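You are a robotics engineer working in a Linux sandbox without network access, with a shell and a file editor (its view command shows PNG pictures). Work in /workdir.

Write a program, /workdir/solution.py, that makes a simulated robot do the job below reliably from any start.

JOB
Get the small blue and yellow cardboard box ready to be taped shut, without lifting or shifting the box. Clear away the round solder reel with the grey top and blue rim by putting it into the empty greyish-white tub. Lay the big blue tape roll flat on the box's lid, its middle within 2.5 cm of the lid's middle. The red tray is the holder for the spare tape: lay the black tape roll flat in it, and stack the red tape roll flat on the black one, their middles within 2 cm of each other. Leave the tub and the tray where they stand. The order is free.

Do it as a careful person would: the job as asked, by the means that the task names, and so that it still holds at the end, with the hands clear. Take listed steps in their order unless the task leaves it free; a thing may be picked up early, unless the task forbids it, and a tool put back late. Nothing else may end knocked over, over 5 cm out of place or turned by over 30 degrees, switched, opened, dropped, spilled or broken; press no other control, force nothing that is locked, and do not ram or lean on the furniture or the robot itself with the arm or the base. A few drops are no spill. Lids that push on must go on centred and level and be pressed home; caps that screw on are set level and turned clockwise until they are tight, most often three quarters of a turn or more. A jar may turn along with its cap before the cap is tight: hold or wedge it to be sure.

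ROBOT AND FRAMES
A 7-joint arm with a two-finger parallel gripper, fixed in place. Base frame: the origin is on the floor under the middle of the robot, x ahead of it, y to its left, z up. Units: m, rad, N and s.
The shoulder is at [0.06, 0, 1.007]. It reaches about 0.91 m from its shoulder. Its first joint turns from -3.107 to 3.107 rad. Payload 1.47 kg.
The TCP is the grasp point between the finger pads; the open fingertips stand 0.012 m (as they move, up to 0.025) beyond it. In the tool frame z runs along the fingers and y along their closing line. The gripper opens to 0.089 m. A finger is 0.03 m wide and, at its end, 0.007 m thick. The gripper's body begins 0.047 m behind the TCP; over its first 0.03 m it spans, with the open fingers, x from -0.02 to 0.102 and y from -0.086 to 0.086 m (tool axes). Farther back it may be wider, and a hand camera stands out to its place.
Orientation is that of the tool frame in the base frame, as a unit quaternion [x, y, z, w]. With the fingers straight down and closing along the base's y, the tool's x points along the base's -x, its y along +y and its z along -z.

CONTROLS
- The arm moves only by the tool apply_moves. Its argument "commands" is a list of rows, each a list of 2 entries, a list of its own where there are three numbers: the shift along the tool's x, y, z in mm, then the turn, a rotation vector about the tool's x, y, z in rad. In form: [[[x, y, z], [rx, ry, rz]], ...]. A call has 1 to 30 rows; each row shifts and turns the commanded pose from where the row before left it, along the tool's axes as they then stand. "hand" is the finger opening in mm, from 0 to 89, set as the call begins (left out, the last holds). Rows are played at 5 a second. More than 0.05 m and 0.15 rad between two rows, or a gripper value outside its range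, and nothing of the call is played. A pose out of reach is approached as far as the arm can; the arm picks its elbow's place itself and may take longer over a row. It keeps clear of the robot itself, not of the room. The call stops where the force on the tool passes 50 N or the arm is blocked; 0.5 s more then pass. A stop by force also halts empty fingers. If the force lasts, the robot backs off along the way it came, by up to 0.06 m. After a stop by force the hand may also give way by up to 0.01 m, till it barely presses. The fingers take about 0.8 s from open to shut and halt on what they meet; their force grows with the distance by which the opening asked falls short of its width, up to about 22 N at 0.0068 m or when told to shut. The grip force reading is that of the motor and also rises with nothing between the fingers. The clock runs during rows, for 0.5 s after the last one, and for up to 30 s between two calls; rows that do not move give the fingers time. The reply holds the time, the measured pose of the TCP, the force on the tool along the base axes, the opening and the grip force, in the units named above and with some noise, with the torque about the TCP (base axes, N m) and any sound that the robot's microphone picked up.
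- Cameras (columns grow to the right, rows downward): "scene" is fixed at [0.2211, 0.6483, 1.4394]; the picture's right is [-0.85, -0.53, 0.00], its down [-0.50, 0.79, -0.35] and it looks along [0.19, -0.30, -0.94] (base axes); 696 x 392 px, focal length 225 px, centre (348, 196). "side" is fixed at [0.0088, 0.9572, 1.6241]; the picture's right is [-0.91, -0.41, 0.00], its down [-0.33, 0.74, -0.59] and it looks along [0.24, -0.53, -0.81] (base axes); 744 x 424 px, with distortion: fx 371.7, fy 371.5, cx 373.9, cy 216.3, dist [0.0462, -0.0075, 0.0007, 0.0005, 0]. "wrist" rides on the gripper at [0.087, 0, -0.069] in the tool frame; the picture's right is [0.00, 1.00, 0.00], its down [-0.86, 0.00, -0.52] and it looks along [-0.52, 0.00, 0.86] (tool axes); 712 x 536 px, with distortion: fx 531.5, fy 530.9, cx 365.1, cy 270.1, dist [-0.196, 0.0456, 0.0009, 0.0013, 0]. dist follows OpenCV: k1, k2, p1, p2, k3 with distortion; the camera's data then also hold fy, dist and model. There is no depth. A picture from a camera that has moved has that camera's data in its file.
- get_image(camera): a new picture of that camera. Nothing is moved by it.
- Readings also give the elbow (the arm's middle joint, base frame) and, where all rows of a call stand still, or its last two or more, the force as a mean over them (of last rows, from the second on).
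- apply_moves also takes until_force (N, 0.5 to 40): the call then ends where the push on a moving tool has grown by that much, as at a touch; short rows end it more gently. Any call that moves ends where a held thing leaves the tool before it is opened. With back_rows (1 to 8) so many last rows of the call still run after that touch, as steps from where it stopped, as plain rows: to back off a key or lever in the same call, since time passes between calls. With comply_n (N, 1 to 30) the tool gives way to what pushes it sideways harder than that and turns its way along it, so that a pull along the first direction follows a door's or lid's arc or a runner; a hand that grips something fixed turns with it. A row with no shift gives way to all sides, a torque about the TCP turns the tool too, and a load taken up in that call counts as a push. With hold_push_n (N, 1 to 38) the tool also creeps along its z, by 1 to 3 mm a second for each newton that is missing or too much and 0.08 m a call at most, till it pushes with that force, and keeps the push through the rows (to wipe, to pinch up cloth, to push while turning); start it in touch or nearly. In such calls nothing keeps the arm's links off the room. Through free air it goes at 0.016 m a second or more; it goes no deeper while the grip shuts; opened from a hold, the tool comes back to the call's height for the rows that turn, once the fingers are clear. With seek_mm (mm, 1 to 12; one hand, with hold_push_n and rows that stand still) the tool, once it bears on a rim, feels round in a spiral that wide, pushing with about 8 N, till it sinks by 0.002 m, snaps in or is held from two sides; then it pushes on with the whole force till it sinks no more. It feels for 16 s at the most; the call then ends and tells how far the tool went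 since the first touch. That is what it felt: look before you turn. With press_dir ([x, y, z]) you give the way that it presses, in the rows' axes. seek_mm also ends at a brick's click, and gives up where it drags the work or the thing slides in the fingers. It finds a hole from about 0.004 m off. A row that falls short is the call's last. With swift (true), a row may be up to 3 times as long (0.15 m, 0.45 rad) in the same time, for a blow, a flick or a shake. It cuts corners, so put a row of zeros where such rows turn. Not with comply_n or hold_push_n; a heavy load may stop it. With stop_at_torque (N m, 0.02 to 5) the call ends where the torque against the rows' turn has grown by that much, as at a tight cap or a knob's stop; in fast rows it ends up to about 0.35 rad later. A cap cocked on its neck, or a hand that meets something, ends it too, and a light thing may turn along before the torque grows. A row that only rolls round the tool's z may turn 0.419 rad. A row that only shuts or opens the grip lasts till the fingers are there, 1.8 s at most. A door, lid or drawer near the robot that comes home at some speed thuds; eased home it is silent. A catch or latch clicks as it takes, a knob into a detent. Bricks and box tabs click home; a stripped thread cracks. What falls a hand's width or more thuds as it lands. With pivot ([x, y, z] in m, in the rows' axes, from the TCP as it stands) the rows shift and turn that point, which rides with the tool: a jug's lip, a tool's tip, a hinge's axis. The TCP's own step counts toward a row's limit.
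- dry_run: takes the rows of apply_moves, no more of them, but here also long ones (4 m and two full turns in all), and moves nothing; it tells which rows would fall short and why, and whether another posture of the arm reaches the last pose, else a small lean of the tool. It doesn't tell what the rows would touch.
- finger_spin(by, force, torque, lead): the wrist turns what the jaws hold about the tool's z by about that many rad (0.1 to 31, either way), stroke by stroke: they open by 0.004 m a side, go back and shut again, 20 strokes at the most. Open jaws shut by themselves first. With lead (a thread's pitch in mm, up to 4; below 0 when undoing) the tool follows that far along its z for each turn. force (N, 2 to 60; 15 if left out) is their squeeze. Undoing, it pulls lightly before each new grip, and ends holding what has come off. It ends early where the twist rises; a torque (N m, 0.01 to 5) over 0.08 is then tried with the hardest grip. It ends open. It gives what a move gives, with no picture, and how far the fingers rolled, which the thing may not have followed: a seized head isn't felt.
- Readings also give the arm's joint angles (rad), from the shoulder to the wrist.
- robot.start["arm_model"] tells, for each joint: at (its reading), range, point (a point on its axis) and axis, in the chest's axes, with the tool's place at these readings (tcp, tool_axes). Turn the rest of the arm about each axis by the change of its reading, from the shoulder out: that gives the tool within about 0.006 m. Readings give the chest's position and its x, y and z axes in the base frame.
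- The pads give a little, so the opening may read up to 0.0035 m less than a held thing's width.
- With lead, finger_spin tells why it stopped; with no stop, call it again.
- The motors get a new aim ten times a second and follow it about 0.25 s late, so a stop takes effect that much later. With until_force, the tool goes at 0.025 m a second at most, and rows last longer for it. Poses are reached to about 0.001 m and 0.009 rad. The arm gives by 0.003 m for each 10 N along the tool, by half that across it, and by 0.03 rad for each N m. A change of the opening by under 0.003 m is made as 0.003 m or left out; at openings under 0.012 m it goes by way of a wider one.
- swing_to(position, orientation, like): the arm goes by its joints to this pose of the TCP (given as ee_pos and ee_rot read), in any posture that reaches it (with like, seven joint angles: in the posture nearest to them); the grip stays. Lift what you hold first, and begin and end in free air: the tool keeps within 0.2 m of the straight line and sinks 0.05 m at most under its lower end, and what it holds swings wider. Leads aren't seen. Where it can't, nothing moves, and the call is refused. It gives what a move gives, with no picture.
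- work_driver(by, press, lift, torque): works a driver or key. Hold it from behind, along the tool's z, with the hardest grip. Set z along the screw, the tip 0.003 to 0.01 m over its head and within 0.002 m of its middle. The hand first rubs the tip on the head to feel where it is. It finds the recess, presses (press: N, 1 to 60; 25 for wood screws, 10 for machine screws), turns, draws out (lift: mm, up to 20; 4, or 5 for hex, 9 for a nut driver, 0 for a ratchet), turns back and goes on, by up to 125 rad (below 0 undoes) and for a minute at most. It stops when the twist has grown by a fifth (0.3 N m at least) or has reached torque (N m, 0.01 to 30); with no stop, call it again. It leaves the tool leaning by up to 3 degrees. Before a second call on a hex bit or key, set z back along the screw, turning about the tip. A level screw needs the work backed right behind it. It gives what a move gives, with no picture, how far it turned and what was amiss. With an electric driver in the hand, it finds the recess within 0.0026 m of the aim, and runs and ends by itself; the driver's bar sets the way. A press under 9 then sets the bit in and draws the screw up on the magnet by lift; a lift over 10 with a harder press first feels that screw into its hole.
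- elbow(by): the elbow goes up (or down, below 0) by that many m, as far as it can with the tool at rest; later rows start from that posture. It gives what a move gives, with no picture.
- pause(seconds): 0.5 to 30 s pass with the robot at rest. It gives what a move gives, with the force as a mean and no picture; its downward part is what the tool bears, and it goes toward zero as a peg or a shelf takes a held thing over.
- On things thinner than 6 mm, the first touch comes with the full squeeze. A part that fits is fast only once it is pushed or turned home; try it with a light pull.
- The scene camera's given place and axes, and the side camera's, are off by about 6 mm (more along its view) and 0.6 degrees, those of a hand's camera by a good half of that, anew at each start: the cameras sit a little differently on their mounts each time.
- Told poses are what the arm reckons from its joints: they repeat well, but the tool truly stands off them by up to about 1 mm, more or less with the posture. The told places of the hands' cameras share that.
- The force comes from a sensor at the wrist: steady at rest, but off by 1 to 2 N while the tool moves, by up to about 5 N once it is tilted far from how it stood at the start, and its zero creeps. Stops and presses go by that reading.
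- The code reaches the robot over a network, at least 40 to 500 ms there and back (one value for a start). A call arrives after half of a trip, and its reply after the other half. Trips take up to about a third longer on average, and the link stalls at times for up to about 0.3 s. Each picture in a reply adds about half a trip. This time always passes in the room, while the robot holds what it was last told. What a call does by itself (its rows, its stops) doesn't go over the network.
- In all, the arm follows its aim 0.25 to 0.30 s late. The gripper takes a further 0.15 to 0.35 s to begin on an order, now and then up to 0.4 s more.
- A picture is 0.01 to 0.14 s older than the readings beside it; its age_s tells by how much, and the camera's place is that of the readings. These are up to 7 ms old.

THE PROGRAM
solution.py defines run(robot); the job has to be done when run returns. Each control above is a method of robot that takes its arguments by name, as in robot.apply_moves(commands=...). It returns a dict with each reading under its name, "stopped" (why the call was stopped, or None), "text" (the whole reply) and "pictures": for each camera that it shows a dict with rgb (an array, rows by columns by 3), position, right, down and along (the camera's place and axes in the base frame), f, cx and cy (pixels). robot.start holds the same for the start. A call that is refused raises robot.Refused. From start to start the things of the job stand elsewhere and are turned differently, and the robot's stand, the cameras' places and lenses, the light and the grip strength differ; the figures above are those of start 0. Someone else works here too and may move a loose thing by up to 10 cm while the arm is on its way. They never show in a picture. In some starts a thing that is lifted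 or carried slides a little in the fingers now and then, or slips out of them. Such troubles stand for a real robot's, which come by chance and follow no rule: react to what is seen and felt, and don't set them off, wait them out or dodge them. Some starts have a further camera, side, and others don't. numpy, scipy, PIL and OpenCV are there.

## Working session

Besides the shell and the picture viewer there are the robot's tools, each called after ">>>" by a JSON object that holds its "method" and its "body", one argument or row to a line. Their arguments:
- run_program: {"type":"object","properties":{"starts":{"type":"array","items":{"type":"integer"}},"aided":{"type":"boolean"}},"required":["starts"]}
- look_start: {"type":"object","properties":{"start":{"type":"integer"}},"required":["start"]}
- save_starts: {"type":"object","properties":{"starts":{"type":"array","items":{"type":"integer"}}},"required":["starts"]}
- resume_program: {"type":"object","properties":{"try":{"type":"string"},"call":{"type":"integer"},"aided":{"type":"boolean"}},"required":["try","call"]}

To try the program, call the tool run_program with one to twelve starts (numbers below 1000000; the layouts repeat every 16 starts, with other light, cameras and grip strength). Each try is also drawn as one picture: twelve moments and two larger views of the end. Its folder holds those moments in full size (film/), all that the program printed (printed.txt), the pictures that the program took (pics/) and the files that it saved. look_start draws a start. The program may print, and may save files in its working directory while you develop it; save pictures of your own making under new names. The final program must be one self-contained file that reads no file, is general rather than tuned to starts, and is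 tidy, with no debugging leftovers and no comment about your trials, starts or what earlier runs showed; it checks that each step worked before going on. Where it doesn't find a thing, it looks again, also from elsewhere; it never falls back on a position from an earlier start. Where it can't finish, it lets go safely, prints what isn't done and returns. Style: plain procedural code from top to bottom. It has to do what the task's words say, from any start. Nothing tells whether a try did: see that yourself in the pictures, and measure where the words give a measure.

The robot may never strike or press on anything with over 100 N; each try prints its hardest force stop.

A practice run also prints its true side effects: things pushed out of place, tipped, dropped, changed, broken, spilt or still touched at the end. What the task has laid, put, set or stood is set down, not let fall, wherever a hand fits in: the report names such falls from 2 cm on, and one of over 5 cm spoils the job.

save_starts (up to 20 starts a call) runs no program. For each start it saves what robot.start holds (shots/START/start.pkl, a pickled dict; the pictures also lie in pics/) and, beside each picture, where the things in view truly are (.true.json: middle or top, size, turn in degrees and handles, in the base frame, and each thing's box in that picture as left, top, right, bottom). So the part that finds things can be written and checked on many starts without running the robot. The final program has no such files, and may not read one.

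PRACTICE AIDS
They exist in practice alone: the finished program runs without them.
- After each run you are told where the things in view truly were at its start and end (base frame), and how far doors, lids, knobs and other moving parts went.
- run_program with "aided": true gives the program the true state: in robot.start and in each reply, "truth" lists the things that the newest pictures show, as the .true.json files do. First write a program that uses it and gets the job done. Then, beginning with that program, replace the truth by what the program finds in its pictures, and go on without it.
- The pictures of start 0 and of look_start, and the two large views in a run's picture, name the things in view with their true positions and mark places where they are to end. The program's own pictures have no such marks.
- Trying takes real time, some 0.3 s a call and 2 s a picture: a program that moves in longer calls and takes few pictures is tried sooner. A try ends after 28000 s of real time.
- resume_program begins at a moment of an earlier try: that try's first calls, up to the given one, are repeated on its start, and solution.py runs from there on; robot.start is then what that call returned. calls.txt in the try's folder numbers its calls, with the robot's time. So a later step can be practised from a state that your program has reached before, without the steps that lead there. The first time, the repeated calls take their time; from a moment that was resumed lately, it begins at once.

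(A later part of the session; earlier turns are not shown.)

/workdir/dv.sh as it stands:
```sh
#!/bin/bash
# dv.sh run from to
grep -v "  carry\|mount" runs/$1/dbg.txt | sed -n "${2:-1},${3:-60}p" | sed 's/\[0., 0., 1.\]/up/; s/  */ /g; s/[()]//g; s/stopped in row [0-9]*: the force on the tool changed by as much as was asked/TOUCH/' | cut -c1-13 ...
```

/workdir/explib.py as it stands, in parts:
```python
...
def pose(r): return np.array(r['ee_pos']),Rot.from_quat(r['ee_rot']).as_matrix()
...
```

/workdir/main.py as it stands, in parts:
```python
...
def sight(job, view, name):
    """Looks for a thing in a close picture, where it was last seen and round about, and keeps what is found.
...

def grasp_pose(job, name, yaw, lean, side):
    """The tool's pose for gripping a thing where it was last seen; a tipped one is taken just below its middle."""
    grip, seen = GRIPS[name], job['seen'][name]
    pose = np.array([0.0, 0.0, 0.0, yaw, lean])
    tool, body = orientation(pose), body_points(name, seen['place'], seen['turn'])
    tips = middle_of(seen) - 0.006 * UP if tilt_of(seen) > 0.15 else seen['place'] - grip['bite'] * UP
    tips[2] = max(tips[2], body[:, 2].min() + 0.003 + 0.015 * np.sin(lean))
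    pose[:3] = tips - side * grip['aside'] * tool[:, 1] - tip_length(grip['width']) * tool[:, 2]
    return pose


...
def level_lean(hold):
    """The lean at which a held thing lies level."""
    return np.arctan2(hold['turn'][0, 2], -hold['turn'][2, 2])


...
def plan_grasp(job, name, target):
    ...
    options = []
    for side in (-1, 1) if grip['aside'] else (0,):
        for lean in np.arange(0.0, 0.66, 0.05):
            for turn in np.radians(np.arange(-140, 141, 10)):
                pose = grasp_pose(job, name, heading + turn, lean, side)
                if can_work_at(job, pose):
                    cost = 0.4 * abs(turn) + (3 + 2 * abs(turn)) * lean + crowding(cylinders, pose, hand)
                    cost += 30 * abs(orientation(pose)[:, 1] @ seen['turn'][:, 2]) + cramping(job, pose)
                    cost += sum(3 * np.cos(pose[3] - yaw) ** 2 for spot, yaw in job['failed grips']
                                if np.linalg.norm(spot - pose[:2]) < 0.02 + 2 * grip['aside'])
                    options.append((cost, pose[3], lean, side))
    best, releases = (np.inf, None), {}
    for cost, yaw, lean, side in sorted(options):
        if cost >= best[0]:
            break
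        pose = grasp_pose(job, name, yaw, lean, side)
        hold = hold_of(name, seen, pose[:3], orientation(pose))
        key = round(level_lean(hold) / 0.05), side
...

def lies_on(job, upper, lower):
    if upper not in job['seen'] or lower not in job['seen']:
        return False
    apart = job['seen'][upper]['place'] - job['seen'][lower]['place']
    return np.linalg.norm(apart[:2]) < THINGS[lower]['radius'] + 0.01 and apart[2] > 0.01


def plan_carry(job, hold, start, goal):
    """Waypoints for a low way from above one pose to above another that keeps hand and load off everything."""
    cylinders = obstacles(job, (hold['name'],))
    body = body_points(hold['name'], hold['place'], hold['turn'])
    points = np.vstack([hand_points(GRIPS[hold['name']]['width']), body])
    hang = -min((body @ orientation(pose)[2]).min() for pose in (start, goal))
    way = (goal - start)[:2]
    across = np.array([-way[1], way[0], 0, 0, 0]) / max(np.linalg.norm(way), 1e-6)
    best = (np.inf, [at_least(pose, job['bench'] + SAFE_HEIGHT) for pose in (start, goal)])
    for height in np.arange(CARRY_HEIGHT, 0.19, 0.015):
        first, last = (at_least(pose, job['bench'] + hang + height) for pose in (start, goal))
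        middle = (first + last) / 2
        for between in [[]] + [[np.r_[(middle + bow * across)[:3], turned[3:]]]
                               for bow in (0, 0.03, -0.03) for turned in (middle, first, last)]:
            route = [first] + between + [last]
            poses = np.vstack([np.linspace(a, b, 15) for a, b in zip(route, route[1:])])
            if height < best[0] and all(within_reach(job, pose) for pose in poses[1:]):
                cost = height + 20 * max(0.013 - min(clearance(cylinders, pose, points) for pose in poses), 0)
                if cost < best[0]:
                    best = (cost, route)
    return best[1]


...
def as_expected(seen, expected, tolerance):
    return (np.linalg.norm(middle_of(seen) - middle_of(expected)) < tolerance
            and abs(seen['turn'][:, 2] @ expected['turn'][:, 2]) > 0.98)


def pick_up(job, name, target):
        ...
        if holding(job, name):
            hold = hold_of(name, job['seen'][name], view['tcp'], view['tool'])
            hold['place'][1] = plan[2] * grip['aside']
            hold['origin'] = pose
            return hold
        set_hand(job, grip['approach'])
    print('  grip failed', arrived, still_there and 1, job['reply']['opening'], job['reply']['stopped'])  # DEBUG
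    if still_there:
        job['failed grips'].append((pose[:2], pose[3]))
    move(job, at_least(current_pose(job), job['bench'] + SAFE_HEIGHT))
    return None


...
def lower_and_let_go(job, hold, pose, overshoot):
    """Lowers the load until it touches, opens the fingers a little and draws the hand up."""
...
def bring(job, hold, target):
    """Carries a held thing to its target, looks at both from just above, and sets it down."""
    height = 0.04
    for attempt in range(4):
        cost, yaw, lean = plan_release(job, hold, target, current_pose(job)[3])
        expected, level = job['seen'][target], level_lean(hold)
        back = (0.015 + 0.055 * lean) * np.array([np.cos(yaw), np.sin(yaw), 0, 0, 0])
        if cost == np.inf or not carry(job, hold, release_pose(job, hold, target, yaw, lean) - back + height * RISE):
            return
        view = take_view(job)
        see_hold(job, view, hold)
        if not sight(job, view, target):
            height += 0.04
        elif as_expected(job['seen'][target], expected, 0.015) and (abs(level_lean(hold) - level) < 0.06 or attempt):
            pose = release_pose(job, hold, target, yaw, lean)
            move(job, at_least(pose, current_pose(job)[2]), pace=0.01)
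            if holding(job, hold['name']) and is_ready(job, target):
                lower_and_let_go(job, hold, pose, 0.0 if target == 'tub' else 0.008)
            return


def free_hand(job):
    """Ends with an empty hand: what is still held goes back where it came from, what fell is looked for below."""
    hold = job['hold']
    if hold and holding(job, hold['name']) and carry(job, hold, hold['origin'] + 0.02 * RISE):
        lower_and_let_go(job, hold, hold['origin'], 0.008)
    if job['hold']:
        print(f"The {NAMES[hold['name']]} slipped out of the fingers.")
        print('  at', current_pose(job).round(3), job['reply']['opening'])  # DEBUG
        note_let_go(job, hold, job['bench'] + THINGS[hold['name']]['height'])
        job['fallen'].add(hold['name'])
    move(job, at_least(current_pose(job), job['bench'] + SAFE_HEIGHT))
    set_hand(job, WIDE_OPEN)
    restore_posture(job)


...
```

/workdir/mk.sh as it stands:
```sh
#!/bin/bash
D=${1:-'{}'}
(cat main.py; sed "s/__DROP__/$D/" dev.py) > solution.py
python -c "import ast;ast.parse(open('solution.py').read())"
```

>>> {"method": "run_program", "body": {
  "starts": [49,50,51,52,53,54],
  "aided": true
}}

```text
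start 49: the program ran to its end; ended at 311 s after 164 calls; force stops 0; side effects: none; picture: runs/016_start49/film.png
truly, at the start (base frame, m): solder reel middle [0.389, 0.46, 0.762], turned 135.0 degrees; white parts tub middle [0.326, 0.556, 0.75], turned 170.0 degrees; blue tape roll middle [0.213, 0.473, 0.735], turned -130.0 degrees; flux paste box middle [0.389, 0.46, 0.735], turned 135.0 degrees; insulating tape middle [0.716, 0.142, 0.729], turned 8.0 degrees; red parts tray top [0.518, 0.335, 0.724], turned 17.0 degrees; insulating tape middle [0.718, 0.353, 0.729], turned -161.0 degrees; lid middle [0.552, 0.488, 0.863], turned -45.0 degrees; lid middle [0.601, 0.438, 0.863], turned -45.0 degrees; alcohol bottle middle [0.552, 0.488, 0.794], turned -45.0 degrees; distilled water bottle middle [0.601, 0.438, 0.794], turned -45.0 degrees; red parts tray middle [0.518, 0.335, 0.729], turned 17.0 degrees; glass dish middle [0.493, 0.542, 0.737], turned 135.0 degrees
truly, at the end (base frame, m): solder reel middle [0.326, 0.557, 0.736], turned 120.0 degrees; white parts tub middle [0.326, 0.556, 0.75], turned 170.0 degrees; blue tape roll middle [0.388, 0.459, 0.765], turned -104.0 degrees; flux paste box middle [0.388, 0.46, 0.735], turned 135.0 degrees; insulating tape middle [0.518, 0.336, 0.733], turned 13.0 degrees; red parts tray top [0.518, 0.335, 0.724], turned 17.0 degrees; insulating tape middle [0.517, 0.336, 0.752], turned -156.0 degrees; lid middle [0.552, 0.488, 0.863], turned -45.0 degrees; lid middle [0.601, 0.438, 0.863], turned -45.0 degrees; alcohol bottle middle [0.552, 0.488, 0.794], turned -45.0 degrees; glass dish middle [0.493, 0.542, 0.737], turned 135.0 degrees; distilled water bottle middle [0.601, 0.438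, 0.794], turned -45.0 degrees; board scrubbing brush middle [0.351, 0.641, 0.728], turned 135.0 degrees; red parts tray middle [0.518, 0.335, 0.729], turned 17.0 degrees; smoky plastic pot middle [0.598, 0.644, 0.745], turned 135.0 degrees; transistor packet middle [0.643, 0.559, 0.728], turned 135.0 degrees
The black tape slipped out of the fingers.
The red tape slipped out of the fingers.
The blue roll slipped out of the fingers.

start 50: the program ran to its end; ended at 268 s after 180 calls; force stops 0; side effects: none; picture: runs/016_start50/film.png
truly, at the start (base frame, m): solder reel middle [0.354, 0.566, 0.762], turned 135.0 degrees; white parts tub middle [0.083, 0.752, 0.75], turned 105.0 degrees; blue tape roll middle [0.268, 0.647, 0.735], turned 55.0 degrees; flux paste box middle [0.354, 0.566, 0.735], turned 135.0 degrees; insulating tape middle [0.701, 0.231, 0.729], turned -60.0 degrees; red parts tray top [0.402, 0.425, 0.724], turned 39.0 degrees; insulating tape middle [0.648, 0.095, 0.729], turned 32.0 degrees
truly, at the end (base frame, m): solder reel middle [0.086, 0.75, 0.736], turned 143.0 degrees; white parts tub middle [0.084, 0.752, 0.75], turned 104.0 degrees; blue tape roll middle [0.355, 0.562, 0.765], turned -1.0 degrees; flux paste box middle [0.355, 0.562, 0.735], turned 135.0 degrees; insulating tape middle [0.402, 0.426, 0.733], turned -25.0 degrees; red parts tray top [0.402, 0.425, 0.724], turned 39.0 degrees; insulating tape middle [0.402, 0.426, 0.752], turned 72.0 degrees; lid middle [0.516, 0.594, 0.863], turned -45.0 degrees; lid middle [0.566, 0.544, 0.863], turned -45.0 degrees; alcohol bottle middle [0.516, 0.594, 0.794], turned -45.0 degrees; glass dish middle [0.458, 0.648, 0.737], turned 135.0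 degrees; distilled water bottle middle [0.566, 0.544, 0.794], turned -45.0 degrees; red parts tray middle [0.402, 0.425, 0.729], turned 39.0 degrees; board scrubbing brush middle [0.316, 0.747, 0.728], turned 135.0 degrees; smoky plastic pot middle [0.562, 0.75, 0.745], turned 135.0 degrees; transistor packet middle [0.608, 0.665, 0.728], turned 135.0 degrees
truly, parts that move: wire clip jaw turns from 0 (shut) to 26 (open) degrees: -0 at the start, -0 to -0 on the way, -0 at the end
The black tape slipped out of the fingers.
The red tape slipped out of the fingers.
The solder reel slipped out of the fingers.
The blue roll slipped out of the fingers.

start 51: the program ran to its end; ended at 309 s after 178 calls; force stops 0; side effects: none; picture: runs/016_start51/film.png
truly, at the start (base frame, m): solder reel middle [0.318, 0.46, 0.762], turned 135.0 degrees; white parts tub middle [0.074, 0.753, 0.75], turned 112.0 degrees; blue tape roll middle [0.129, 0.594, 0.735], turned 38.0 degrees; flux paste box middle [0.318, 0.46, 0.735], turned 135.0 degrees; insulating tape middle [0.626, 0.112, 0.729], turned 15.0 degrees; red parts tray top [0.409, 0.362, 0.724], turned -152.0 degrees; insulating tape middle [0.501, 0.218, 0.729], turned 176.0 degrees
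truly, at the end (base frame, m): solder reel middle [0.075, 0.753, 0.736], turned 168.0 degrees; white parts tub middle [0.074, 0.753, 0.75], turned 112.0 degrees; blue tape roll middle [0.317, 0.461, 0.765], turned 13.0 degrees; flux paste box middle [0.317, 0.46, 0.735], turned 135.0 degrees; insulating tape middle [0.409, 0.362, 0.733], turned 45.0 degrees; red parts tray top [0.409, 0.362, 0.724], turned -152.0 degrees; insulating tape middle [0.409, 0.363, 0.752], turned 157.0 degrees; lid middle [0.481, 0.488, 0.863], turned -45.0 degrees; lid middle [0.53, 0.438, 0.863], turned -45.0 degrees; alcohol bottle middle [0.481, 0.488, 0.794], turned -45.0 degrees; glass dish middle [0.422, 0.542, 0.737], turned 135.0 degrees; red parts tray middle [0.409, 0.362, 0.729], turned -152.0 degrees; distilled water bottle middle [0.53, 0.438, 0.794], turned -45.0 degrees; board scrubbing brush middle [0.281, 0.641, 0.728], turned 135.0 degrees; smoky plastic pot middle [0.527, 0.644, 0.745], turned 135.0 degrees; transistor packet middle [0.573, 0.559, 0.728], turned 135.0 degrees
truly, parts that move: wire clip jaw turns from 0 (shut) to 26 (open) degrees: -0 at the start, -0 to -0 on the way, -0 at the end; temperature dial turns from -120 (shut) to 120 (open) degrees: -120 at the start, -120 to -120 on the way, -120 at the end
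The black tape slipped out of the fingers.
The red tape slipped out of the fingers.
The solder reel slipped out of the fingers.
The blue roll slipped out of the fingers.

start 52: the program ran to its end; ended at 929 s after 518 calls; force stops 0; side effects: black tape doesn't lie flat; picture: runs/016_start52/film.png
truly, at the start (base frame, m): solder reel middle [0.354, 0.566, 0.762], turned 135.0 degrees; white parts tub middle [0.071, 0.808, 0.75], turned 61.0 degrees; blue tape roll middle [0.088, 0.652, 0.735], turned -33.0 degrees; flux paste box middle [0.354, 0.566, 0.735], turned 135.0 degrees; insulating tape middle [0.614, 0.461, 0.729], turned 128.0 degrees; red parts tray top [0.397, 0.385, 0.724], turned -148.0 degrees; insulating tape middle [0.558, 0.226, 0.729], turned 88.0 degrees; lid middle [0.566, 0.544, 0.863], turned -45.0 degrees; red parts tray middle [0.397, 0.385, 0.729], turned -148.0 degrees; lid middle [0.516, 0.594, 0.863], turned -45.0 degrees; distilled water bottle middle [0.566, 0.544, 0.794], turned -45.0 degrees; alcohol bottle middle [0.516, 0.594, 0.794], turned -45.0 degrees
truly, at the end (base frame, m): solder reel middle [0.075, 0.806, 0.736], turned 93.0 degrees; white parts tub middle [0.072, 0.808, 0.75], turned 61.0 degrees; blue tape roll middle [0.355, 0.565, 0.765], turned -57.0 degrees; flux paste box middle [0.354, 0.566, 0.735], turned 135.0 degrees; insulating tape middle [0.428, 0.394, 0.741], turned 131.0 degrees; red parts tray top [0.397, 0.406, 0.724], turned -154.0 degrees; insulating tape middle [0.558, 0.226, 0.729], turned 88.0 degrees; lid middle [0.516, 0.594, 0.863], turned -45.0 degrees; lid middle [0.566, 0.544, 0.863], turned -45.0 degrees; alcohol bottle middle [0.516, 0.594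, 0.794], turned -45.0 degrees; glass dish middle [0.458, 0.648, 0.737], turned 135.0 degrees; distilled water bottle middle [0.566, 0.544, 0.794], turned -45.0 degrees; red parts tray middle [0.397, 0.406, 0.729], turned -154.0 degrees; board scrubbing brush middle [0.316, 0.747, 0.728], turned 135.0 degrees; scorched short fuse middle [0.351, 0.786, 0.725], turned 143.0 degrees; smoky plastic pot middle [0.562, 0.75, 0.745], turned 135.0 degrees
truly, parts that move: wire clip jaw turns from 0 (shut) to 26 (open) degrees: -0 at the start, -0 to -0 on the way, -0 at the end
The black tape slipped out of the fingers.
The solder reel slipped out of the fingers.
The blue roll slipped out of the fingers.
NOT done: black tape
NOT done: red tape

start 53: the program ran to its end; ended at 334 s after 196 calls; force stops 0; side effects: none; picture: runs/016_start53/film.png
truly, at the start (base frame, m): solder reel middle [0.354, 0.495, 0.762], turned 135.0 degrees; white parts tub middle [0.152, 0.773, 0.75], turned -47.0 degrees; blue tape roll middle [0.17, 0.518, 0.735], turned 106.0 degrees; flux paste box middle [0.354, 0.495, 0.735], turned 135.0 degrees; insulating tape middle [0.646, 0.383, 0.729], turned 82.0 degrees; red parts tray top [0.448, 0.338, 0.724], turned 78.0 degrees; insulating tape middle [0.514, 0.179, 0.729], turned 67.0 degrees; red parts tray middle [0.448, 0.338, 0.729], turned 78.0 degrees
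truly, at the end (base frame, m): solder reel middle [0.152, 0.772, 0.736], turned 98.0 degrees; white parts tub middle [0.152, 0.773, 0.75], turned -47.0 degrees; blue tape roll middle [0.354, 0.495, 0.765], turned 101.0 degrees; flux paste box middle [0.354, 0.495, 0.735], turned 135.0 degrees; insulating tape middle [0.449, 0.337, 0.733], turned 89.0 degrees; red parts tray top [0.448, 0.338, 0.724], turned 78.0 degrees; insulating tape middle [0.45, 0.338, 0.752], turned -153.0 degrees; lid middle [0.516, 0.523, 0.863], turned -45.0 degrees; lid middle [0.566, 0.474, 0.863], turned -45.0 degrees; alcohol bottle middle [0.516, 0.523, 0.794], turned -45.0 degrees; glass dish middle [0.458, 0.578, 0.737], turned 135.0 degrees; distilled water bottle middle [0.566, 0.474, 0.794], turned -45.0 degrees; board scrubbing brush middle [0.316, 0.677, 0.728], turned 135.0 degrees; red parts tray middle [0.448, 0.338, 0.729], turned 78.0 degrees; scorched short fuse middle [0.351, 0.715, 0.725], turned 143.0 degrees; smoky plastic pot middle [0.562, 0.68, 0.745], turned 135.0 degrees
truly, parts that move: wire clip jaw turns from 0 (shut) to 26 (open) degrees: -0 at the start, -0 to -0 on the way, -0 at the end
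The black tape slipped out of the fingers.
The red tape slipped out of the fingers.
The solder reel slipped out of the fingers.
The blue roll slipped out of the fingers.

start 54: the program ran to its end; ended at 274 s after 179 calls; force stops 0; side effects: none; picture: runs/016_start54/film.png
truly, at the start (base frame, m): solder reel middle [0.389, 0.46, 0.762], turned 135.0 degrees; white parts tub middle [0.126, 0.617, 0.75], turned 101.0 degrees; blue tape roll middle [0.284, 0.569, 0.735], turned 84.0 degrees; flux paste box middle [0.389, 0.46, 0.735], turned 135.0 degrees; insulating tape middle [0.687, 0.37, 0.729], turned -178.0 degrees; red parts tray top [0.602, 0.265, 0.724], turned 152.0 degrees; insulating tape middle [0.522, 0.144, 0.729], turned 137.0 degrees; lid middle [0.552, 0.488, 0.863], turned -45.0 degrees; lid middle [0.601, 0.438, 0.863], turned -45.0 degrees; alcohol bottle middle [0.552, 0.488, 0.794], turned -45.0 degrees; board scrubbing brush middle [0.351, 0.641, 0.728], turned 135.0 degrees; glass dish middle [0.493, 0.542, 0.737], turned 135.0 degrees; distilled water bottle middle [0.601, 0.438, 0.794], turned -45.0 degrees; scorched short fuse middle [0.387, 0.68, 0.725], turned 143.0 degrees
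truly, at the end (base frame, m): solder reel middle [0.131, 0.61, 0.736], turned 72.0 degrees; white parts tub middle [0.127, 0.615, 0.75], turned 100.0 degrees; blue tape roll middle [0.39, 0.459, 0.765], turned 74.0 degrees; flux paste box middle [0.389, 0.46, 0.735], turned 135.0 degrees; insulating tape middle [0.601, 0.264, 0.733], turned 136.0 degrees; red parts tray top [0.602, 0.265, 0.724], turned 152.0 degrees; insulating tape middle [0.603, 0.265, 0.752], turned 104.0 degrees; lid middle [0.552, 0.488, 0.863], turned -45.0 degrees; lid middle [0.601, 0.438, 0.863], turned -45.0 degrees; alcohol bottle middle [0.552, 0.488, 0.794], turned -45.0 degrees; glass dish middle [0.493, 0.542, 0.737], turned 135.0 degrees; distilled water bottle middle [0.601, 0.438, 0.794], turned -45.0 degrees; board scrubbing brush middle [0.351, 0.641, 0.728], turned 135.0 degrees; scorched short fuse middle [0.387, 0.68, 0.725], turned 143.0 degrees; smoky plastic pot middle [0.598, 0.644, 0.745], turned 135.0 degrees; transistor packet middle [0.643, 0.559, 0.728], turned 135.0 degrees
The black tape slipped out of the fingers.
The red tape slipped out of the fingers.
The solder reel slipped out of the fingers.
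The blue roll slipped out of the fingers.
```

```bash
cd /workdir && grep -v posture runs/016_start52/dbg.txt > tmp/d.txt; grep -v "  carry\|mount" tmp/d.txt | sed -n 1,60p | sed 's/\[0., 0., 1.\]/up/; s/  */ /g; s/[()]//g; s/stopped in row [0-9]*: the force on the tool changed by as much as was asked/TOUCH/' | cut -c1-150
```

```text
[12 33.2] sight tray: 'tray', [0.3972, 0.3829, 0.7369], up, 1.0, 1.0
[12 33.2] plan black: [1.21 0.2 0. ] clear 0.026
[17 39.6] sight black: 'blac', [0.6132, 0.4599, 0.7383], up, 1.0, 1.0
[20 44.9] sight black: None
[22 50.2] grip failed True 1 0.08 None
[27 56.9] sight black: 'blac', [0.5264, 0.4149, 0.7391], up, 1.0, 1.0
[27 56.9] plan black: [0.55 0. 0. ] clear 0.042
[32 63.4] sight black: 'blac', [0.5255, 0.4156, 0.7385], up, 1.0, 1.0
[35 67.8] sight black: 'blac', [0.5256, 0.416 , 0.7384], up, 1.0, 1.0
[41 77.7] The black tape slipped out of the fingers.
[41 77.7] at [0.445 0.39 0.789 0.724 0.004] 0.0
[45 83.5] sight black: 'blac', [0.4361, 0.3826, 0.7495], [-0.26, -0.16, 0.95], 1.0, 1.0
[45 83.5] plan black: [0.45 0.25 0. ] clear 0.006
[50 91.3] sight black: 'blac', [0.4358, 0.3837, 0.7501], [-0.26, -0.16, 0.95], 1.0, 1.0
[53 95.9] sight black: 'blac', [0.4356, 0.3836, 0.7502], [-0.26, -0.16, 0.95], 1.0, 1.0
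[58 106.4] hold black: [-0.0028 -0.0014 0.004 ] [-0.04 0.01 -1. ] 1.0, 1.0 0.0641
[58 106.4] sight tray: None
[61 108.9] hold black: [-0.0034 -0.0015 0.0041] [-0.04 0.01 -1. ] 1.0, 1.0 0.0635
[61 108.9] sight tray: 'tray', [0.2707, 0.3764, 0.7366], up, 0.63, 0.48
[64 112.4] hold black: [-0.0039 -0.0015 0.0041] [-0.04 0. -1. ] 1.0, 1.0 0.0635
[64 112.4] sight tray: None
[67 114.9] hold black: [-0.0044 -0.0015 0.0041] [-0.04 0. -1. ] 1.0, 1.0 0.0632
[67 114.9] sight tray: None
[71 124.7] lowered [0.7 0. 0.2] [-0.5, -0.1, 0.9] 0.0629 TOUCH
[77 133.2] sight black: 'blac', [0.4299, 0.3814, 0.7483], [-0.23, -0.1 , 0.97], 1.0, 1.0
[77 133.2] plan black: [0.45 0.15 0. ] clear 0.068
[82 140.6] sight black: 'blac', [0.4293, 0.382 , 0.7489], [-0.23, -0.1 , 0.97], 1.0, 1.0
[85 145.1] sight black: 'blac', [0.4293, 0.3822, 0.749 ], [-0.23, -0.1 , 0.97], 1.0, 1.0
[90 155.7] hold black: [ 0.0001 -0.0015 0.0054] [-0.11 -0. -0.99] 1.0, 1.0 0.0629
[90 155.7] sight tray: 'tray', [0.1812, 0.358 , 0.7368], up, 0.7, 0.44
[93 158.9] hold black: [ 0.0002 -0.0015 0.0054] [-0.11 -0. -0.99] 1.0, 1.0 0.0629
[93 158.9] sight tray: 'tray', [0.1058, 0.3231, 0.7372], up, 0.71, 0.45
[96 162.0] hold black: [ 0.0002 -0.0015 0.0054] [-0.11 -0. -0.99] 1.0, 1.0 0.0629
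[96 162.0] sight tray: 'tray', [0.0388, 0.2734, 0.7365], up, 0.72, 0.42
[99 165.1] hold black: [ 0.0001 -0.0015 0.0054] [-0.11 -0. -0.99] 1.0, 1.0 0.0629
[99 165.1] sight tray: 'tray', [-0.0169, 0.204 , 0.7364], up, 0.66, 0.45
[103 177.5] lowered [-0.5 1.3 0.7] [-0.2, -0.3, 1.1] 0.0629 TOUCH
[109 185.2] sight black: 'blac', [0.4289, 0.3827, 0.7469], [0.5 , 0.41, 0.77], 1.0, 1.0
[109 185.2] plan black: [0.63 0. 0. ] clear 0.074
[114 192.9] sight black: 'blac', [0.428 , 0.3829, 0.7495], [-0.23, -0.1 , 0.97], 1.0, 1.0
[114 192.9] plan black: [0.46 0.15 0. ] clear 0.076
[120 202.5] sight black: 'blac', [0.428 , 0.3831, 0.7491], [-0.23, -0.1 , 0.97], 1.0, 1.0
[123 206.9] sight black: 'blac', [0.428 , 0.3833, 0.7492], [-0.23, -0.1 , 0.97], 1.0, 1.0
[127 220.2] !! None [2.8, 2.1, -0.7] 0.0629 ["out of reach, approached as far as the arm can: row 22 row 22: the arm would meet the robot's body;"]
[128 221.1] !! None [2.7, 1.9, -0.7] 0.0629 ["out of reach, approached as far as the arm can: row 1 row 1: the arm would meet the robot's body; s"]
[132 232.1] lowered [0.7 0.8 0.5] [-0.1, -0.2, 0.5] 0.0629 TOUCH
[138 239.9] sight black: 'blac', [0.4289, 0.3832, 0.7468], [0.52, 0.38, 0.77], 1.0, 1.0
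[138 239.9] plan reel: [1.09 0.45 0. ] clear 0.018
[143 247.6] sight reel: 'reel', [0.3533, 0.5646, 0.7731], up, 0.99, 1.0
[146 251.4] sight reel: 'reel', [0.3531, 0.5646, 0.7732], up, 0.95, 1.0
[152 260.8] The solder reel slipped out of the fingers.
[152 260.8] at [0.279 0.606 0.813 1.208 0.446] 0.0
[156 265.3] sight reel: 'reel', [0.2861, 0.6142, 0.7438], up, 0.97, 1.0
[156 265.3] plan reel: [2.44 0.45 0. ] clear 0.025
[161 273.7] sight reel: 'reel', [0.287 , 0.6152, 0.7435], up, 0.97, 1.0
[164 277.6] sight reel: 'reel', [0.2866, 0.615 , 0.7433], up, 0.95, 1.0
[169 285.5] hold reel: [ 0.0036 -0.0001 0.0157] [ 0.44 0. -0.9 ] 0.92, 0.85 0.0568
[169 285.5] sight tub: 'tub', [0.0709, 0.8059, 0.7788], up, 0.97, 0.74
[172 292.1] lowered [-0.1 -0.1 0.4] [-0.6, 0.0, -1.0] 0.0568 None
[178 299.0] sight reel: 'reel', [0.0755, 0.8042, 0.7464], up, 0.91, 1.0
```

View /workdir/runs/016_start52/film.png

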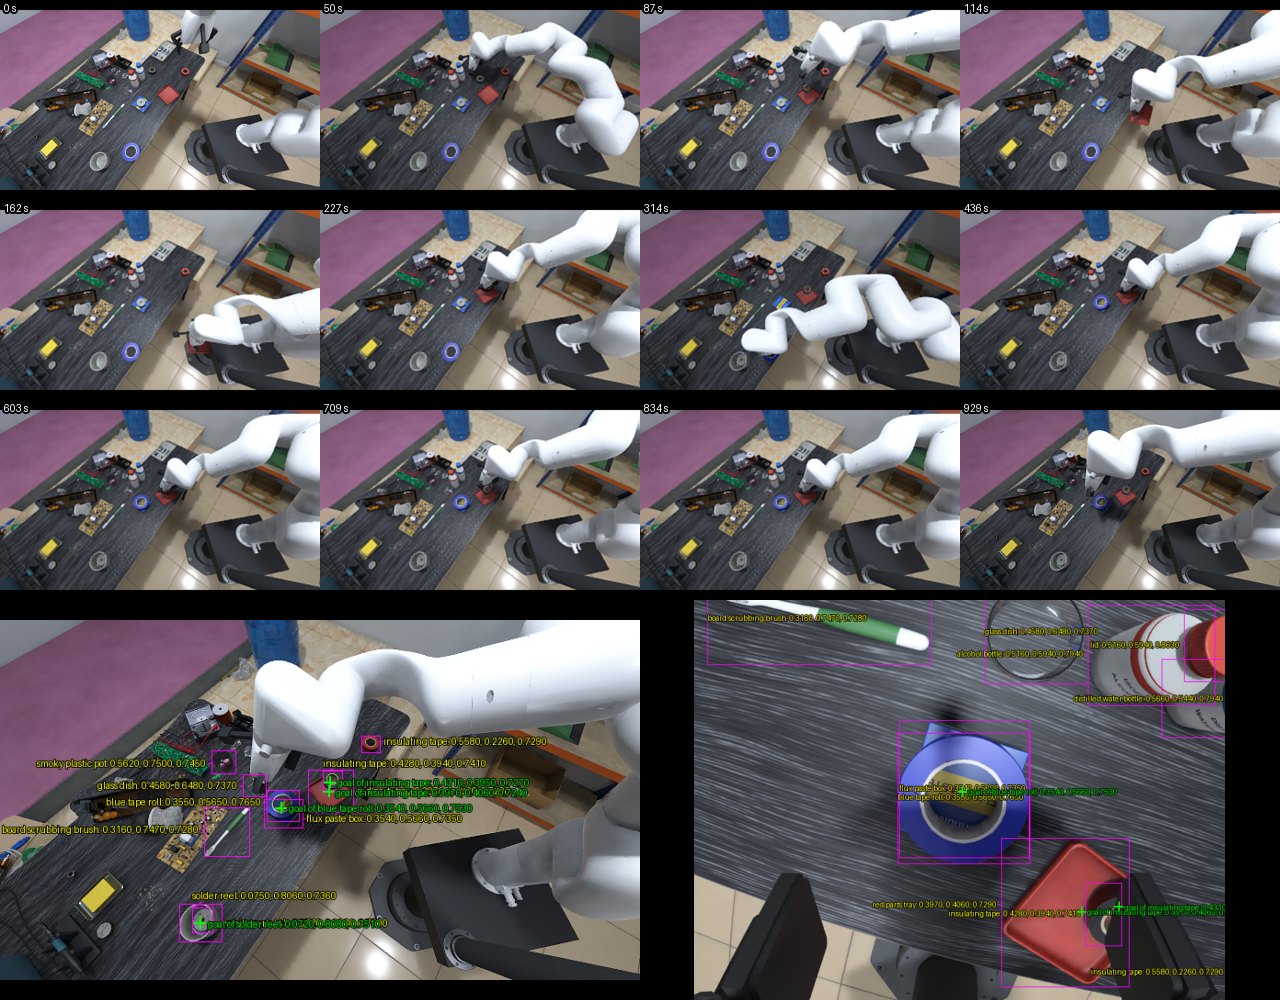

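```bash
cd /workdir && python - <<'E'
s=open('main.py').read()
old_lies=s[s.index("def lies_on(job, upper, lower):"):s.index("def plan_carry(")]
s=s.replace(old_lies,'')
s=s.replace('''def grasp_pose(job, name, yaw, lean, side):
    """The tool's pose for gripping a thing where it was last seen; a tipped one is taken just below its middle."""
''',old_lies.replace('apart[2] > 0.01\n','apart[2] > 0.008\n')+'''def grasp_pose(job, name, yaw, lean, side):
    """The tool's pose for gripping a thing where it was last seen. A tipped one is taken just below its middle,
    but the fingertips stay over the tray's rim, or they would pinch its wall too."""
''')
s=s.replace('''    tips[2] = max(tips[2], body[:, 2].min() + 0.003 + 0.015 * np.sin(lean))
''','''    rim = job['seen']['tray']['place'][2] if lies_on(job, name, 'tray') else 0.0
    tips[2] = max(tips[2], max(body[:, 2].min() + 0.003, rim + 0.002) + 0.015 * np.sin(lean))
''')
s=s.replace('''        if not sight(job, view, target):
            height += 0.04
        elif as_expected(job['seen'][target], expected, 0.015) and (abs(level_lean(hold) - level) < 0.06 or attempt):
''','''        found = sight(job, view, target)
        still_there = found and as_expected(found, expected, 0.015)
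        if not still_there and not (found and found['match'] > 0.8):
            job['seen'][target] = expected
            height += 0.04
        elif still_there and (abs(level_lean(hold) - level) < 0.06 or attempt):
''')
s=s.replace('''        lower_and_let_go(job, hold, hold['origin'], 0.008)
    if job['hold']:''','''        lower_and_let_go(job, hold, hold['origin'], 0.008)
        job['failed grips'].append(hold['origin'])
    if job['hold']:''')
s=s.replace("job['failed grips'].append((pose[:2], pose[3]))","job['failed grips'].append(pose)")
s=s.replace('''                    cost += sum(3 * np.cos(pose[3] - yaw) ** 2 for spot, yaw in job['failed grips']
                                if np.linalg.norm(spot - pose[:2]) < 0.02 + 2 * grip['aside'])''','''                    cost += sum(3 * np.cos(pose[3] - failed[3]) ** 2 for failed in job['failed grips']
                                if np.linalg.norm((failed - pose)[:2]) < 0.02 + 2 * grip['aside'])''')
open('main.py','w').write(s)
E
./mk.sh "{'black':(0.02,0.14),'red':(0.02,0.14),'reel':(0.025,0.2),'blue':(0.02,0.12)}"
```

```text
(no output)
```

>>> {"method": "run_program", "body": {
  "starts": [52],
  "aided": true
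}}

```text
start 52: the program ran to its end; ended at 295 s after 193 calls; force stops 0; side effects: none; picture: runs/017_start52/film.png
truly, at the start (base frame, m): solder reel middle [0.354, 0.566, 0.762], turned 135.0 degrees; white parts tub middle [0.071, 0.808, 0.75], turned 61.0 degrees; blue tape roll middle [0.088, 0.652, 0.735], turned -33.0 degrees; flux paste box middle [0.354, 0.566, 0.735], turned 135.0 degrees; insulating tape middle [0.614, 0.461, 0.729], turned 128.0 degrees; red parts tray top [0.397, 0.385, 0.724], turned -148.0 degrees; insulating tape middle [0.558, 0.226, 0.729], turned 88.0 degrees; lid middle [0.566, 0.544, 0.863], turned -45.0 degrees; red parts tray middle [0.397, 0.385, 0.729], turned -148.0 degrees; lid middle [0.516, 0.594, 0.863], turned -45.0 degrees; distilled water bottle middle [0.566, 0.544, 0.794], turned -45.0 degrees; alcohol bottle middle [0.516, 0.594, 0.794], turned -45.0 degrees
truly, at the end (base frame, m): solder reel middle [0.071, 0.805, 0.736], turned 123.0 degrees; white parts tub middle [0.071, 0.807, 0.75], turned 61.0 degrees; blue tape roll middle [0.354, 0.565, 0.765], turned -60.0 degrees; flux paste box middle [0.354, 0.566, 0.735], turned 135.0 degrees; insulating tape middle [0.398, 0.384, 0.733], turned 129.0 degrees; red parts tray top [0.397, 0.385, 0.724], turned -148.0 degrees; insulating tape middle [0.398, 0.383, 0.752], turned 116.0 degrees; lid middle [0.516, 0.594, 0.863], turned -45.0 degrees; lid middle [0.566, 0.544, 0.863], turned -45.0 degrees; alcohol bottle middle [0.516, 0.594, 0.794], turned -45.0 degrees; glass dish middle [0.458, 0.648, 0.737], turned 135.0 degrees; distilled water bottle middle [0.566, 0.544, 0.794], turned -45.0 degrees; board scrubbing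 brush middle [0.316, 0.747, 0.728], turned 135.0 degrees; red parts tray middle [0.397, 0.385, 0.729], turned -148.0 degrees; scorched short fuse middle [0.351, 0.786, 0.725], turned 143.0 degrees; smoky plastic pot middle [0.562, 0.75, 0.745], turned 135.0 degrees
truly, parts that move: wire clip jaw turns from 0 (shut) to 26 (open) degrees: -0 at the start, -0 to -0 on the way, -0 at the end
The black tape slipped out of the fingers.
The red tape slipped out of the fingers.
The solder reel slipped out of the fingers.
The blue roll slipped out of the fingers.
```

```bash
cd /workdir && sed -i 's/grep -v "  carry\\|mount"/grep -v "  carry\\|mount\\|posture"/' dv.sh && ./dv.sh 017_start52 8 24; ./mk.sh "{'black':(-0.065,-0.025),'red':(-0.06,-0.02)}"
```

```text
[30 57.5] plan black: [0.57 0. 0. ] clear 0.031
[35 63.4] sight black: 'blac', [0.521 , 0.4224, 0.7386], up, 1.0, 1.0
[38 67.7] sight black: 'blac', [0.5212, 0.4224, 0.7386], up, 1.0, 1.0
[43 74.3] hold black: [ 0.0006 -0.0001 0.0069] [ 0.01 -0. -1. ] 1.0, 1.0 0.0612
[43 74.3] sight tray: 'tray', [0.3972, 0.3839, 0.7363], up, 1.0, 0.62
[46 80.7] lowered [-0.5 -0.1 0.3] [0.2, -0.1, 0.5] 0.0612 TOUCH
[52 88.2] sight black: 'blac', [0.3974, 0.3828, 0.7427], up, 1.0, 1.0
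[52 88.2] plan red: [0.42 0. 0. ] clear 0.097
[57 94.8] sight red: 'red', [0.5569, 0.2248, 0.7383], up, 0.99, 1.0
[60 99.0] sight red: 'red', [0.5571, 0.225 , 0.7383], up, 0.98, 1.0
[66 108.1] The red tape slipped out of the fingers.
[66 108.1] at [0.526 0.252 0.792 0.495 0.004] 0.0
[70 113.1] sight red: 'red', [0.5349, 0.2437, 0.7387], up, 0.97, 1.0
[70 113.1] plan red: [0.47 0. 0. ] clear 0.07
[75 119.1] sight red: 'red', [0.5343, 0.2443, 0.7384], up, 0.99, 1.0
[78 123.2] sight red: 'red', [0.5347, 0.2444, 0.7382], up, 0.97, 1.0
[83 130.3] hold red: [ 0. -0.0001 0.0064] [ 0. 0. -1.] 0.96, 0.88 0.0615
```

>>> {"method": "run_program", "body": {
  "starts": [55,56,57,58,59,60],
  "aided": true
}}

```text
start 55: the program ran to its end; ended at 206 s after 135 calls; force stops 0; side effects: red tape tipped; insulating tape was let fall 3 cm into its place; picture: runs/018_start55/film.png
truly, at the start (base frame, m): solder reel middle [0.318, 0.46, 0.762], turned 135.0 degrees; white parts tub middle [0.078, 0.611, 0.75], turned 127.0 degrees; blue tape roll middle [0.153, 0.508, 0.735], turned 158.0 degrees; flux paste box middle [0.318, 0.46, 0.735], turned 135.0 degrees; insulating tape middle [0.561, 0.345, 0.729], turned 80.0 degrees; red parts tray top [0.362, 0.256, 0.724], turned 64.0 degrees; insulating tape middle [0.458, 0.153, 0.729], turned 5.0 degrees; board scrubbing brush middle [0.281, 0.641, 0.728], turned 135.0 degrees
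truly, at the end (base frame, m): solder reel middle [0.078, 0.611, 0.736], turned 165.0 degrees; white parts tub middle [0.078, 0.611, 0.75], turned 127.0 degrees; blue tape roll middle [0.317, 0.459, 0.765], turned 139.0 degrees; flux paste box middle [0.318, 0.46, 0.735], turned 135.0 degrees; insulating tape middle [0.382, 0.257, 0.733], turned 51.0 degrees; red parts tray top [0.362, 0.256, 0.724], turned 64.0 degrees; insulating tape middle [0.383, 0.256, 0.752], turned 114.0 degrees; lid middle [0.481, 0.488, 0.863], turned -45.0 degrees; lid middle [0.53, 0.438, 0.863], turned -45.0 degrees; alcohol bottle middle [0.481, 0.488, 0.794], turned -45.0 degrees; glass dish middle [0.422, 0.542, 0.737], turned 135.0 degrees; distilled water bottle middle [0.53, 0.438, 0.794], turned -45.0 degrees; board scrubbing brush middle [0.281, 0.641, 0.728], turned 135.0 degrees; red parts tray middle [0.362, 0.256, 0.729], turned 64.0 degrees; scorched short fuse middle [0.316, 0.68, 0.725], turned 143.0 degrees; smoky plastic pot middle [0.527, 0.644, 0.745], turned 135.0 degrees
The black tape slipped out of the fingers.
The red tape slipped out of the fingers.

start 56: the program ran to its end; ended at 218 s after 138 calls; force stops 0; side effects: red tape tipped; insulating tape was let fall 3 cm into its place; picture: runs/018_start56/film.png
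truly, at the start (base frame, m): solder reel middle [0.354, 0.424, 0.762], turned 135.0 degrees; white parts tub middle [0.141, 0.636, 0.75], turned -135.0 degrees; blue tape roll middle [0.197, 0.513, 0.735], turned 129.0 degrees; flux paste box middle [0.354, 0.424, 0.735], turned 135.0 degrees; insulating tape middle [0.477, 0.375, 0.729], turned 20.0 degrees; red parts tray top [0.371, 0.243, 0.724], turned -112.0 degrees; insulating tape middle [0.489, 0.134, 0.729], turned 56.0 degrees; red parts tray middle [0.371, 0.243, 0.729], turned -112.0 degrees; lid middle [0.566, 0.403, 0.863], turned -45.0 degrees; lid middle [0.516, 0.453, 0.863], turned -45.0 degrees
truly, at the end (base frame, m): solder reel middle [0.142, 0.635, 0.736], turned 162.0 degrees; white parts tub middle [0.141, 0.636, 0.75], turned -135.0 degrees; blue tape roll middle [0.354, 0.423, 0.765], turned 107.0 degrees; flux paste box middle [0.354, 0.424, 0.735], turned 135.0 degrees; insulating tape middle [0.386, 0.245, 0.733], turned 19.0 degrees; red parts tray top [0.372, 0.242, 0.724], turned -112.0 degrees; insulating tape middle [0.386, 0.245, 0.752], turned 118.0 degrees; lid middle [0.516, 0.453, 0.863], turned -45.0 degrees; lid middle [0.566, 0.403, 0.863], turned -45.0 degrees; alcohol bottle middle [0.516, 0.453, 0.794], turned -45.0 degrees; glass dish middle [0.458, 0.507, 0.737], turned 135.0 degrees; distilled water bottle middle [0.566, 0.403, 0.794], turned -45.0 degrees; board scrubbing brush middle [0.316, 0.606, 0.728], turned 135.0 degrees; red parts tray middle [0.372, 0.242, 0.729], turned -112.0 degrees; scorched short fuse middle [0.351, 0.644, 0.725], turned 143.0 degrees; smoky plastic pot middle [0.562, 0.609, 0.745], turned 135.0 degrees
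truly, parts that move: wire clip jaw turns from 0 (shut) to 26 (open) degrees: -0 at the start, -0 to -0 on the way, -0 at the end
The black tape slipped out of the fingers.
The red tape slipped out of the fingers.
The solder reel slipped out of the fingers.

start 57: the program ran to its end; ended at 264 s after 143 calls; force stops 0; side effects: none; picture: runs/018_start57/film.png
truly, at the start (base frame, m): solder reel middle [0.389, 0.53, 0.762], turned 135.0 degrees; white parts tub middle [0.078, 0.689, 0.75], turned 146.0 degrees; blue tape roll middle [0.25, 0.545, 0.735], turned 123.0 degrees; flux paste box middle [0.389, 0.53, 0.735], turned 135.0 degrees; insulating tape middle [0.642, 0.146, 0.729], turned 162.0 degrees; red parts tray top [0.498, 0.412, 0.724], turned 57.0 degrees; insulating tape middle [0.421, 0.317, 0.729], turned -112.0 degrees
truly, at the end (base frame, m): solder reel middle [0.081, 0.689, 0.736], turned 167.0 degrees; white parts tub middle [0.08, 0.688, 0.75], turned 146.0 degrees; blue tape roll middle [0.389, 0.53, 0.765], turned 110.0 degrees; flux paste box middle [0.389, 0.531, 0.735], turned 135.0 degrees; insulating tape middle [0.498, 0.411, 0.733], turned 99.0 degrees; red parts tray top [0.498, 0.411, 0.724], turned 57.0 degrees; insulating tape middle [0.497, 0.411, 0.752], turned 163.0 degrees; lid middle [0.552, 0.559, 0.863], turned -45.0 degrees; lid middle [0.601, 0.509, 0.863], turned -45.0 degrees; alcohol bottle middle [0.552, 0.559, 0.794], turned -45.0 degrees; glass dish middle [0.493, 0.613, 0.737], turned 135.0 degrees; distilled water bottle middle [0.601, 0.509, 0.794], turned -45.0 degrees; red parts tray middle [0.498, 0.411, 0.729], turned 57.0 degrees; board scrubbing brush middle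 [0.351, 0.712, 0.728], turned 135.0 degrees; yellow power board middle [0.365, 0.82, 0.736], turned 143.0 degrees; dusting brush middle [0.419, 0.923, 0.746], turned -93.0 degrees
The black tape slipped out of the fingers.
The red tape slipped out of the fingers.

start 58: the program ran to its end; ended at 238 s after 150 calls; force stops 0; side effects: none; picture: runs/018_start58/film.png
truly, at the start (base frame, m): solder reel middle [0.354, 0.495, 0.762], turned 135.0 degrees; white parts tub middle [0.052, 0.625, 0.75], turned -24.0 degrees; blue tape roll middle [0.176, 0.521, 0.735], turned 150.0 degrees; flux paste box middle [0.354, 0.495, 0.735], turned 135.0 degrees; insulating tape middle [0.655, 0.244, 0.729], turned -145.0 degrees; red parts tray top [0.445, 0.38, 0.724], turned 131.0 degrees; insulating tape middle [0.674, 0.373, 0.729], turned 14.0 degrees
truly, at the end (base frame, m): solder reel middle [0.052, 0.625, 0.736], turned 168.0 degrees; white parts tub middle [0.052, 0.625, 0.75], turned -24.0 degrees; blue tape roll middle [0.354, 0.495, 0.765], turned 134.0 degrees; flux paste box middle [0.354, 0.495, 0.735], turned 135.0 degrees; insulating tape middle [0.445, 0.38, 0.733], turned 112.0 degrees; red parts tray top [0.445, 0.38, 0.724], turned 131.0 degrees; insulating tape middle [0.446, 0.379, 0.752], turned 69.0 degrees; lid middle [0.516, 0.523, 0.863], turned -45.0 degrees; lid middle [0.566, 0.474, 0.863], turned -45.0 degrees; alcohol bottle middle [0.516, 0.523, 0.794], turned -45.0 degrees; glass dish middle [0.458, 0.578, 0.737], turned 135.0 degrees; distilled water bottle middle [0.566, 0.474, 0.794], turned -45.0 degrees; red parts tray middle [0.445, 0.38, 0.729], turned 131.0 degrees; board scrubbing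 brush middle [0.316, 0.677, 0.728], turned 135.0 degrees; scorched short fuse middle [0.351, 0.715, 0.725], turned 143.0 degrees; smoky plastic pot middle [0.562, 0.68, 0.745], turned 135.0 degrees
truly, parts that move: wire clip jaw turns from 0 (shut) to 26 (open) degrees: -0 at the start, -0 to -0 on the way, -0 at the end
The black tape slipped out of the fingers.
The red tape slipped out of the fingers.

start 59: the program ran to its end; ended at 390 s after 204 calls; force stops 0; side effects: black tape tipped; picture: runs/018_start59/film.png
truly, at the start (base frame, m): solder reel middle [0.283, 0.495, 0.762], turned 135.0 degrees; white parts tub middle [0.052, 0.779, 0.75], turned 117.0 degrees; blue tape roll middle [0.067, 0.586, 0.735], turned -1.0 degrees; flux paste box middle [0.283, 0.495, 0.735], turned 135.0 degrees; insulating tape middle [0.605, 0.441, 0.729], turned 58.0 degrees; red parts tray top [0.238, 0.365, 0.724], turned 129.0 degrees; insulating tape middle [0.43, 0.383, 0.729], turned 15.0 degrees; red parts tray middle [0.238, 0.365, 0.729], turned 129.0 degrees; lid middle [0.445, 0.523, 0.863], turned -45.0 degrees; lid middle [0.495, 0.474, 0.863], turned -45.0 degrees; alcohol bottle middle [0.445, 0.523, 0.794], turned -45.0 degrees; distilled water bottle middle [0.495, 0.474, 0.794], turned -45.0 degrees; glass dish middle [0.387, 0.578, 0.737], turned 135.0 degrees; board scrubbing brush middle [0.245, 0.677, 0.728], turned 135.0 degrees
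truly, at the end (base frame, m): solder reel middle [0.051, 0.778, 0.736], turned 148.0 degrees; white parts tub middle [0.052, 0.779, 0.75], turned 117.0 degrees; blue tape roll middle [0.281, 0.494, 0.765], turned -28.0 degrees; flux paste box middle [0.283, 0.495, 0.735], turned 135.0 degrees; insulating tape middle [0.237, 0.366, 0.733], turned 105.0 degrees; red parts tray top [0.237, 0.365, 0.724], turned 130.0 degrees; insulating tape middle [0.232, 0.366, 0.752], turned -125.0 degrees; lid middle [0.445, 0.523, 0.863], turned -45.0 degrees; lid middle [0.495, 0.474, 0.863], turned -45.0 degrees; alcohol bottle middle [0.445, 0.523, 0.794], turned -45.0 degrees; glass dish middle [0.387, 0.578, 0.737], turned 135.0 degrees; red parts tray middle [0.237, 0.365, 0.729], turned 130.0 degrees; distilled water bottle middle [0.495, 0.474, 0.794], turned -45.0 degrees; board scrubbing brush middle [0.245, 0.677, 0.728], turned 135.0 degrees; scorched short fuse middle [0.281, 0.715, 0.725], turned 143.0 degrees; smoky plastic pot middle [0.491, 0.68, 0.745], turned 135.0 degrees
The black tape slipped out of the fingers.
The red tape slipped out of the fingers.

start 60: the program ran to its end; ended at 250 s after 150 calls; force stops 0; side effects: none; picture: runs/018_start60/film.png
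truly, at the start (base frame, m): solder reel middle [0.354, 0.495, 0.762], turned 135.0 degrees; white parts tub middle [0.076, 0.726, 0.75], turned -12.0 degrees; blue tape roll middle [0.211, 0.45, 0.735], turned 47.0 degrees; flux paste box middle [0.354, 0.495, 0.735], turned 135.0 degrees; insulating tape middle [0.677, 0.13, 0.729], turned 46.0 degrees; red parts tray top [0.39, 0.302, 0.724], turned 43.0 degrees; insulating tape middle [0.575, 0.193, 0.729], turned -8.0 degrees; red parts tray middle [0.39, 0.302, 0.729], turned 43.0 degrees; lid middle [0.566, 0.474, 0.863], turned -45.0 degrees
truly, at the end (base frame, m): solder reel middle [0.074, 0.726, 0.736], turned 167.0 degrees; white parts tub middle [0.076, 0.726, 0.75], turned -12.0 degrees; blue tape roll middle [0.353, 0.495, 0.765], turned 35.0 degrees; flux paste box middle [0.353, 0.495, 0.735], turned 135.0 degrees; insulating tape middle [0.389, 0.302, 0.733], turned 166.0 degrees; red parts tray top [0.39, 0.302, 0.724], turned 43.0 degrees; insulating tape middle [0.389, 0.303, 0.752], turned 98.0 degrees; lid middle [0.516, 0.523, 0.863], turned -45.0 degrees; lid middle [0.566, 0.474, 0.863], turned -45.0 degrees; alcohol bottle middle [0.516, 0.523, 0.794], turned -45.0 degrees; glass dish middle [0.458, 0.578, 0.737], turned 135.0 degrees; distilled water bottle middle [0.566, 0.474, 0.794], turned -45.0 degrees; board scrubbing brush middle [0.316, 0.677, 0.728], turned 135.0 degrees; red parts tray middle [0.39, 0.302, 0.729], turned 43.0 degrees; smoky plastic pot middle [0.562, 0.68, 0.745], turned 135.0 degrees; transistor packet middle [0.608, 0.594, 0.728], turned 135.0 degrees
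truly, parts that move: temperature dial turns from -120 (shut) to 120 (open) degrees: -120 at the start, -120 to -120 on the way, -120 at the end
The black tape slipped out of the fingers.
The red tape slipped out of the fingers.
```

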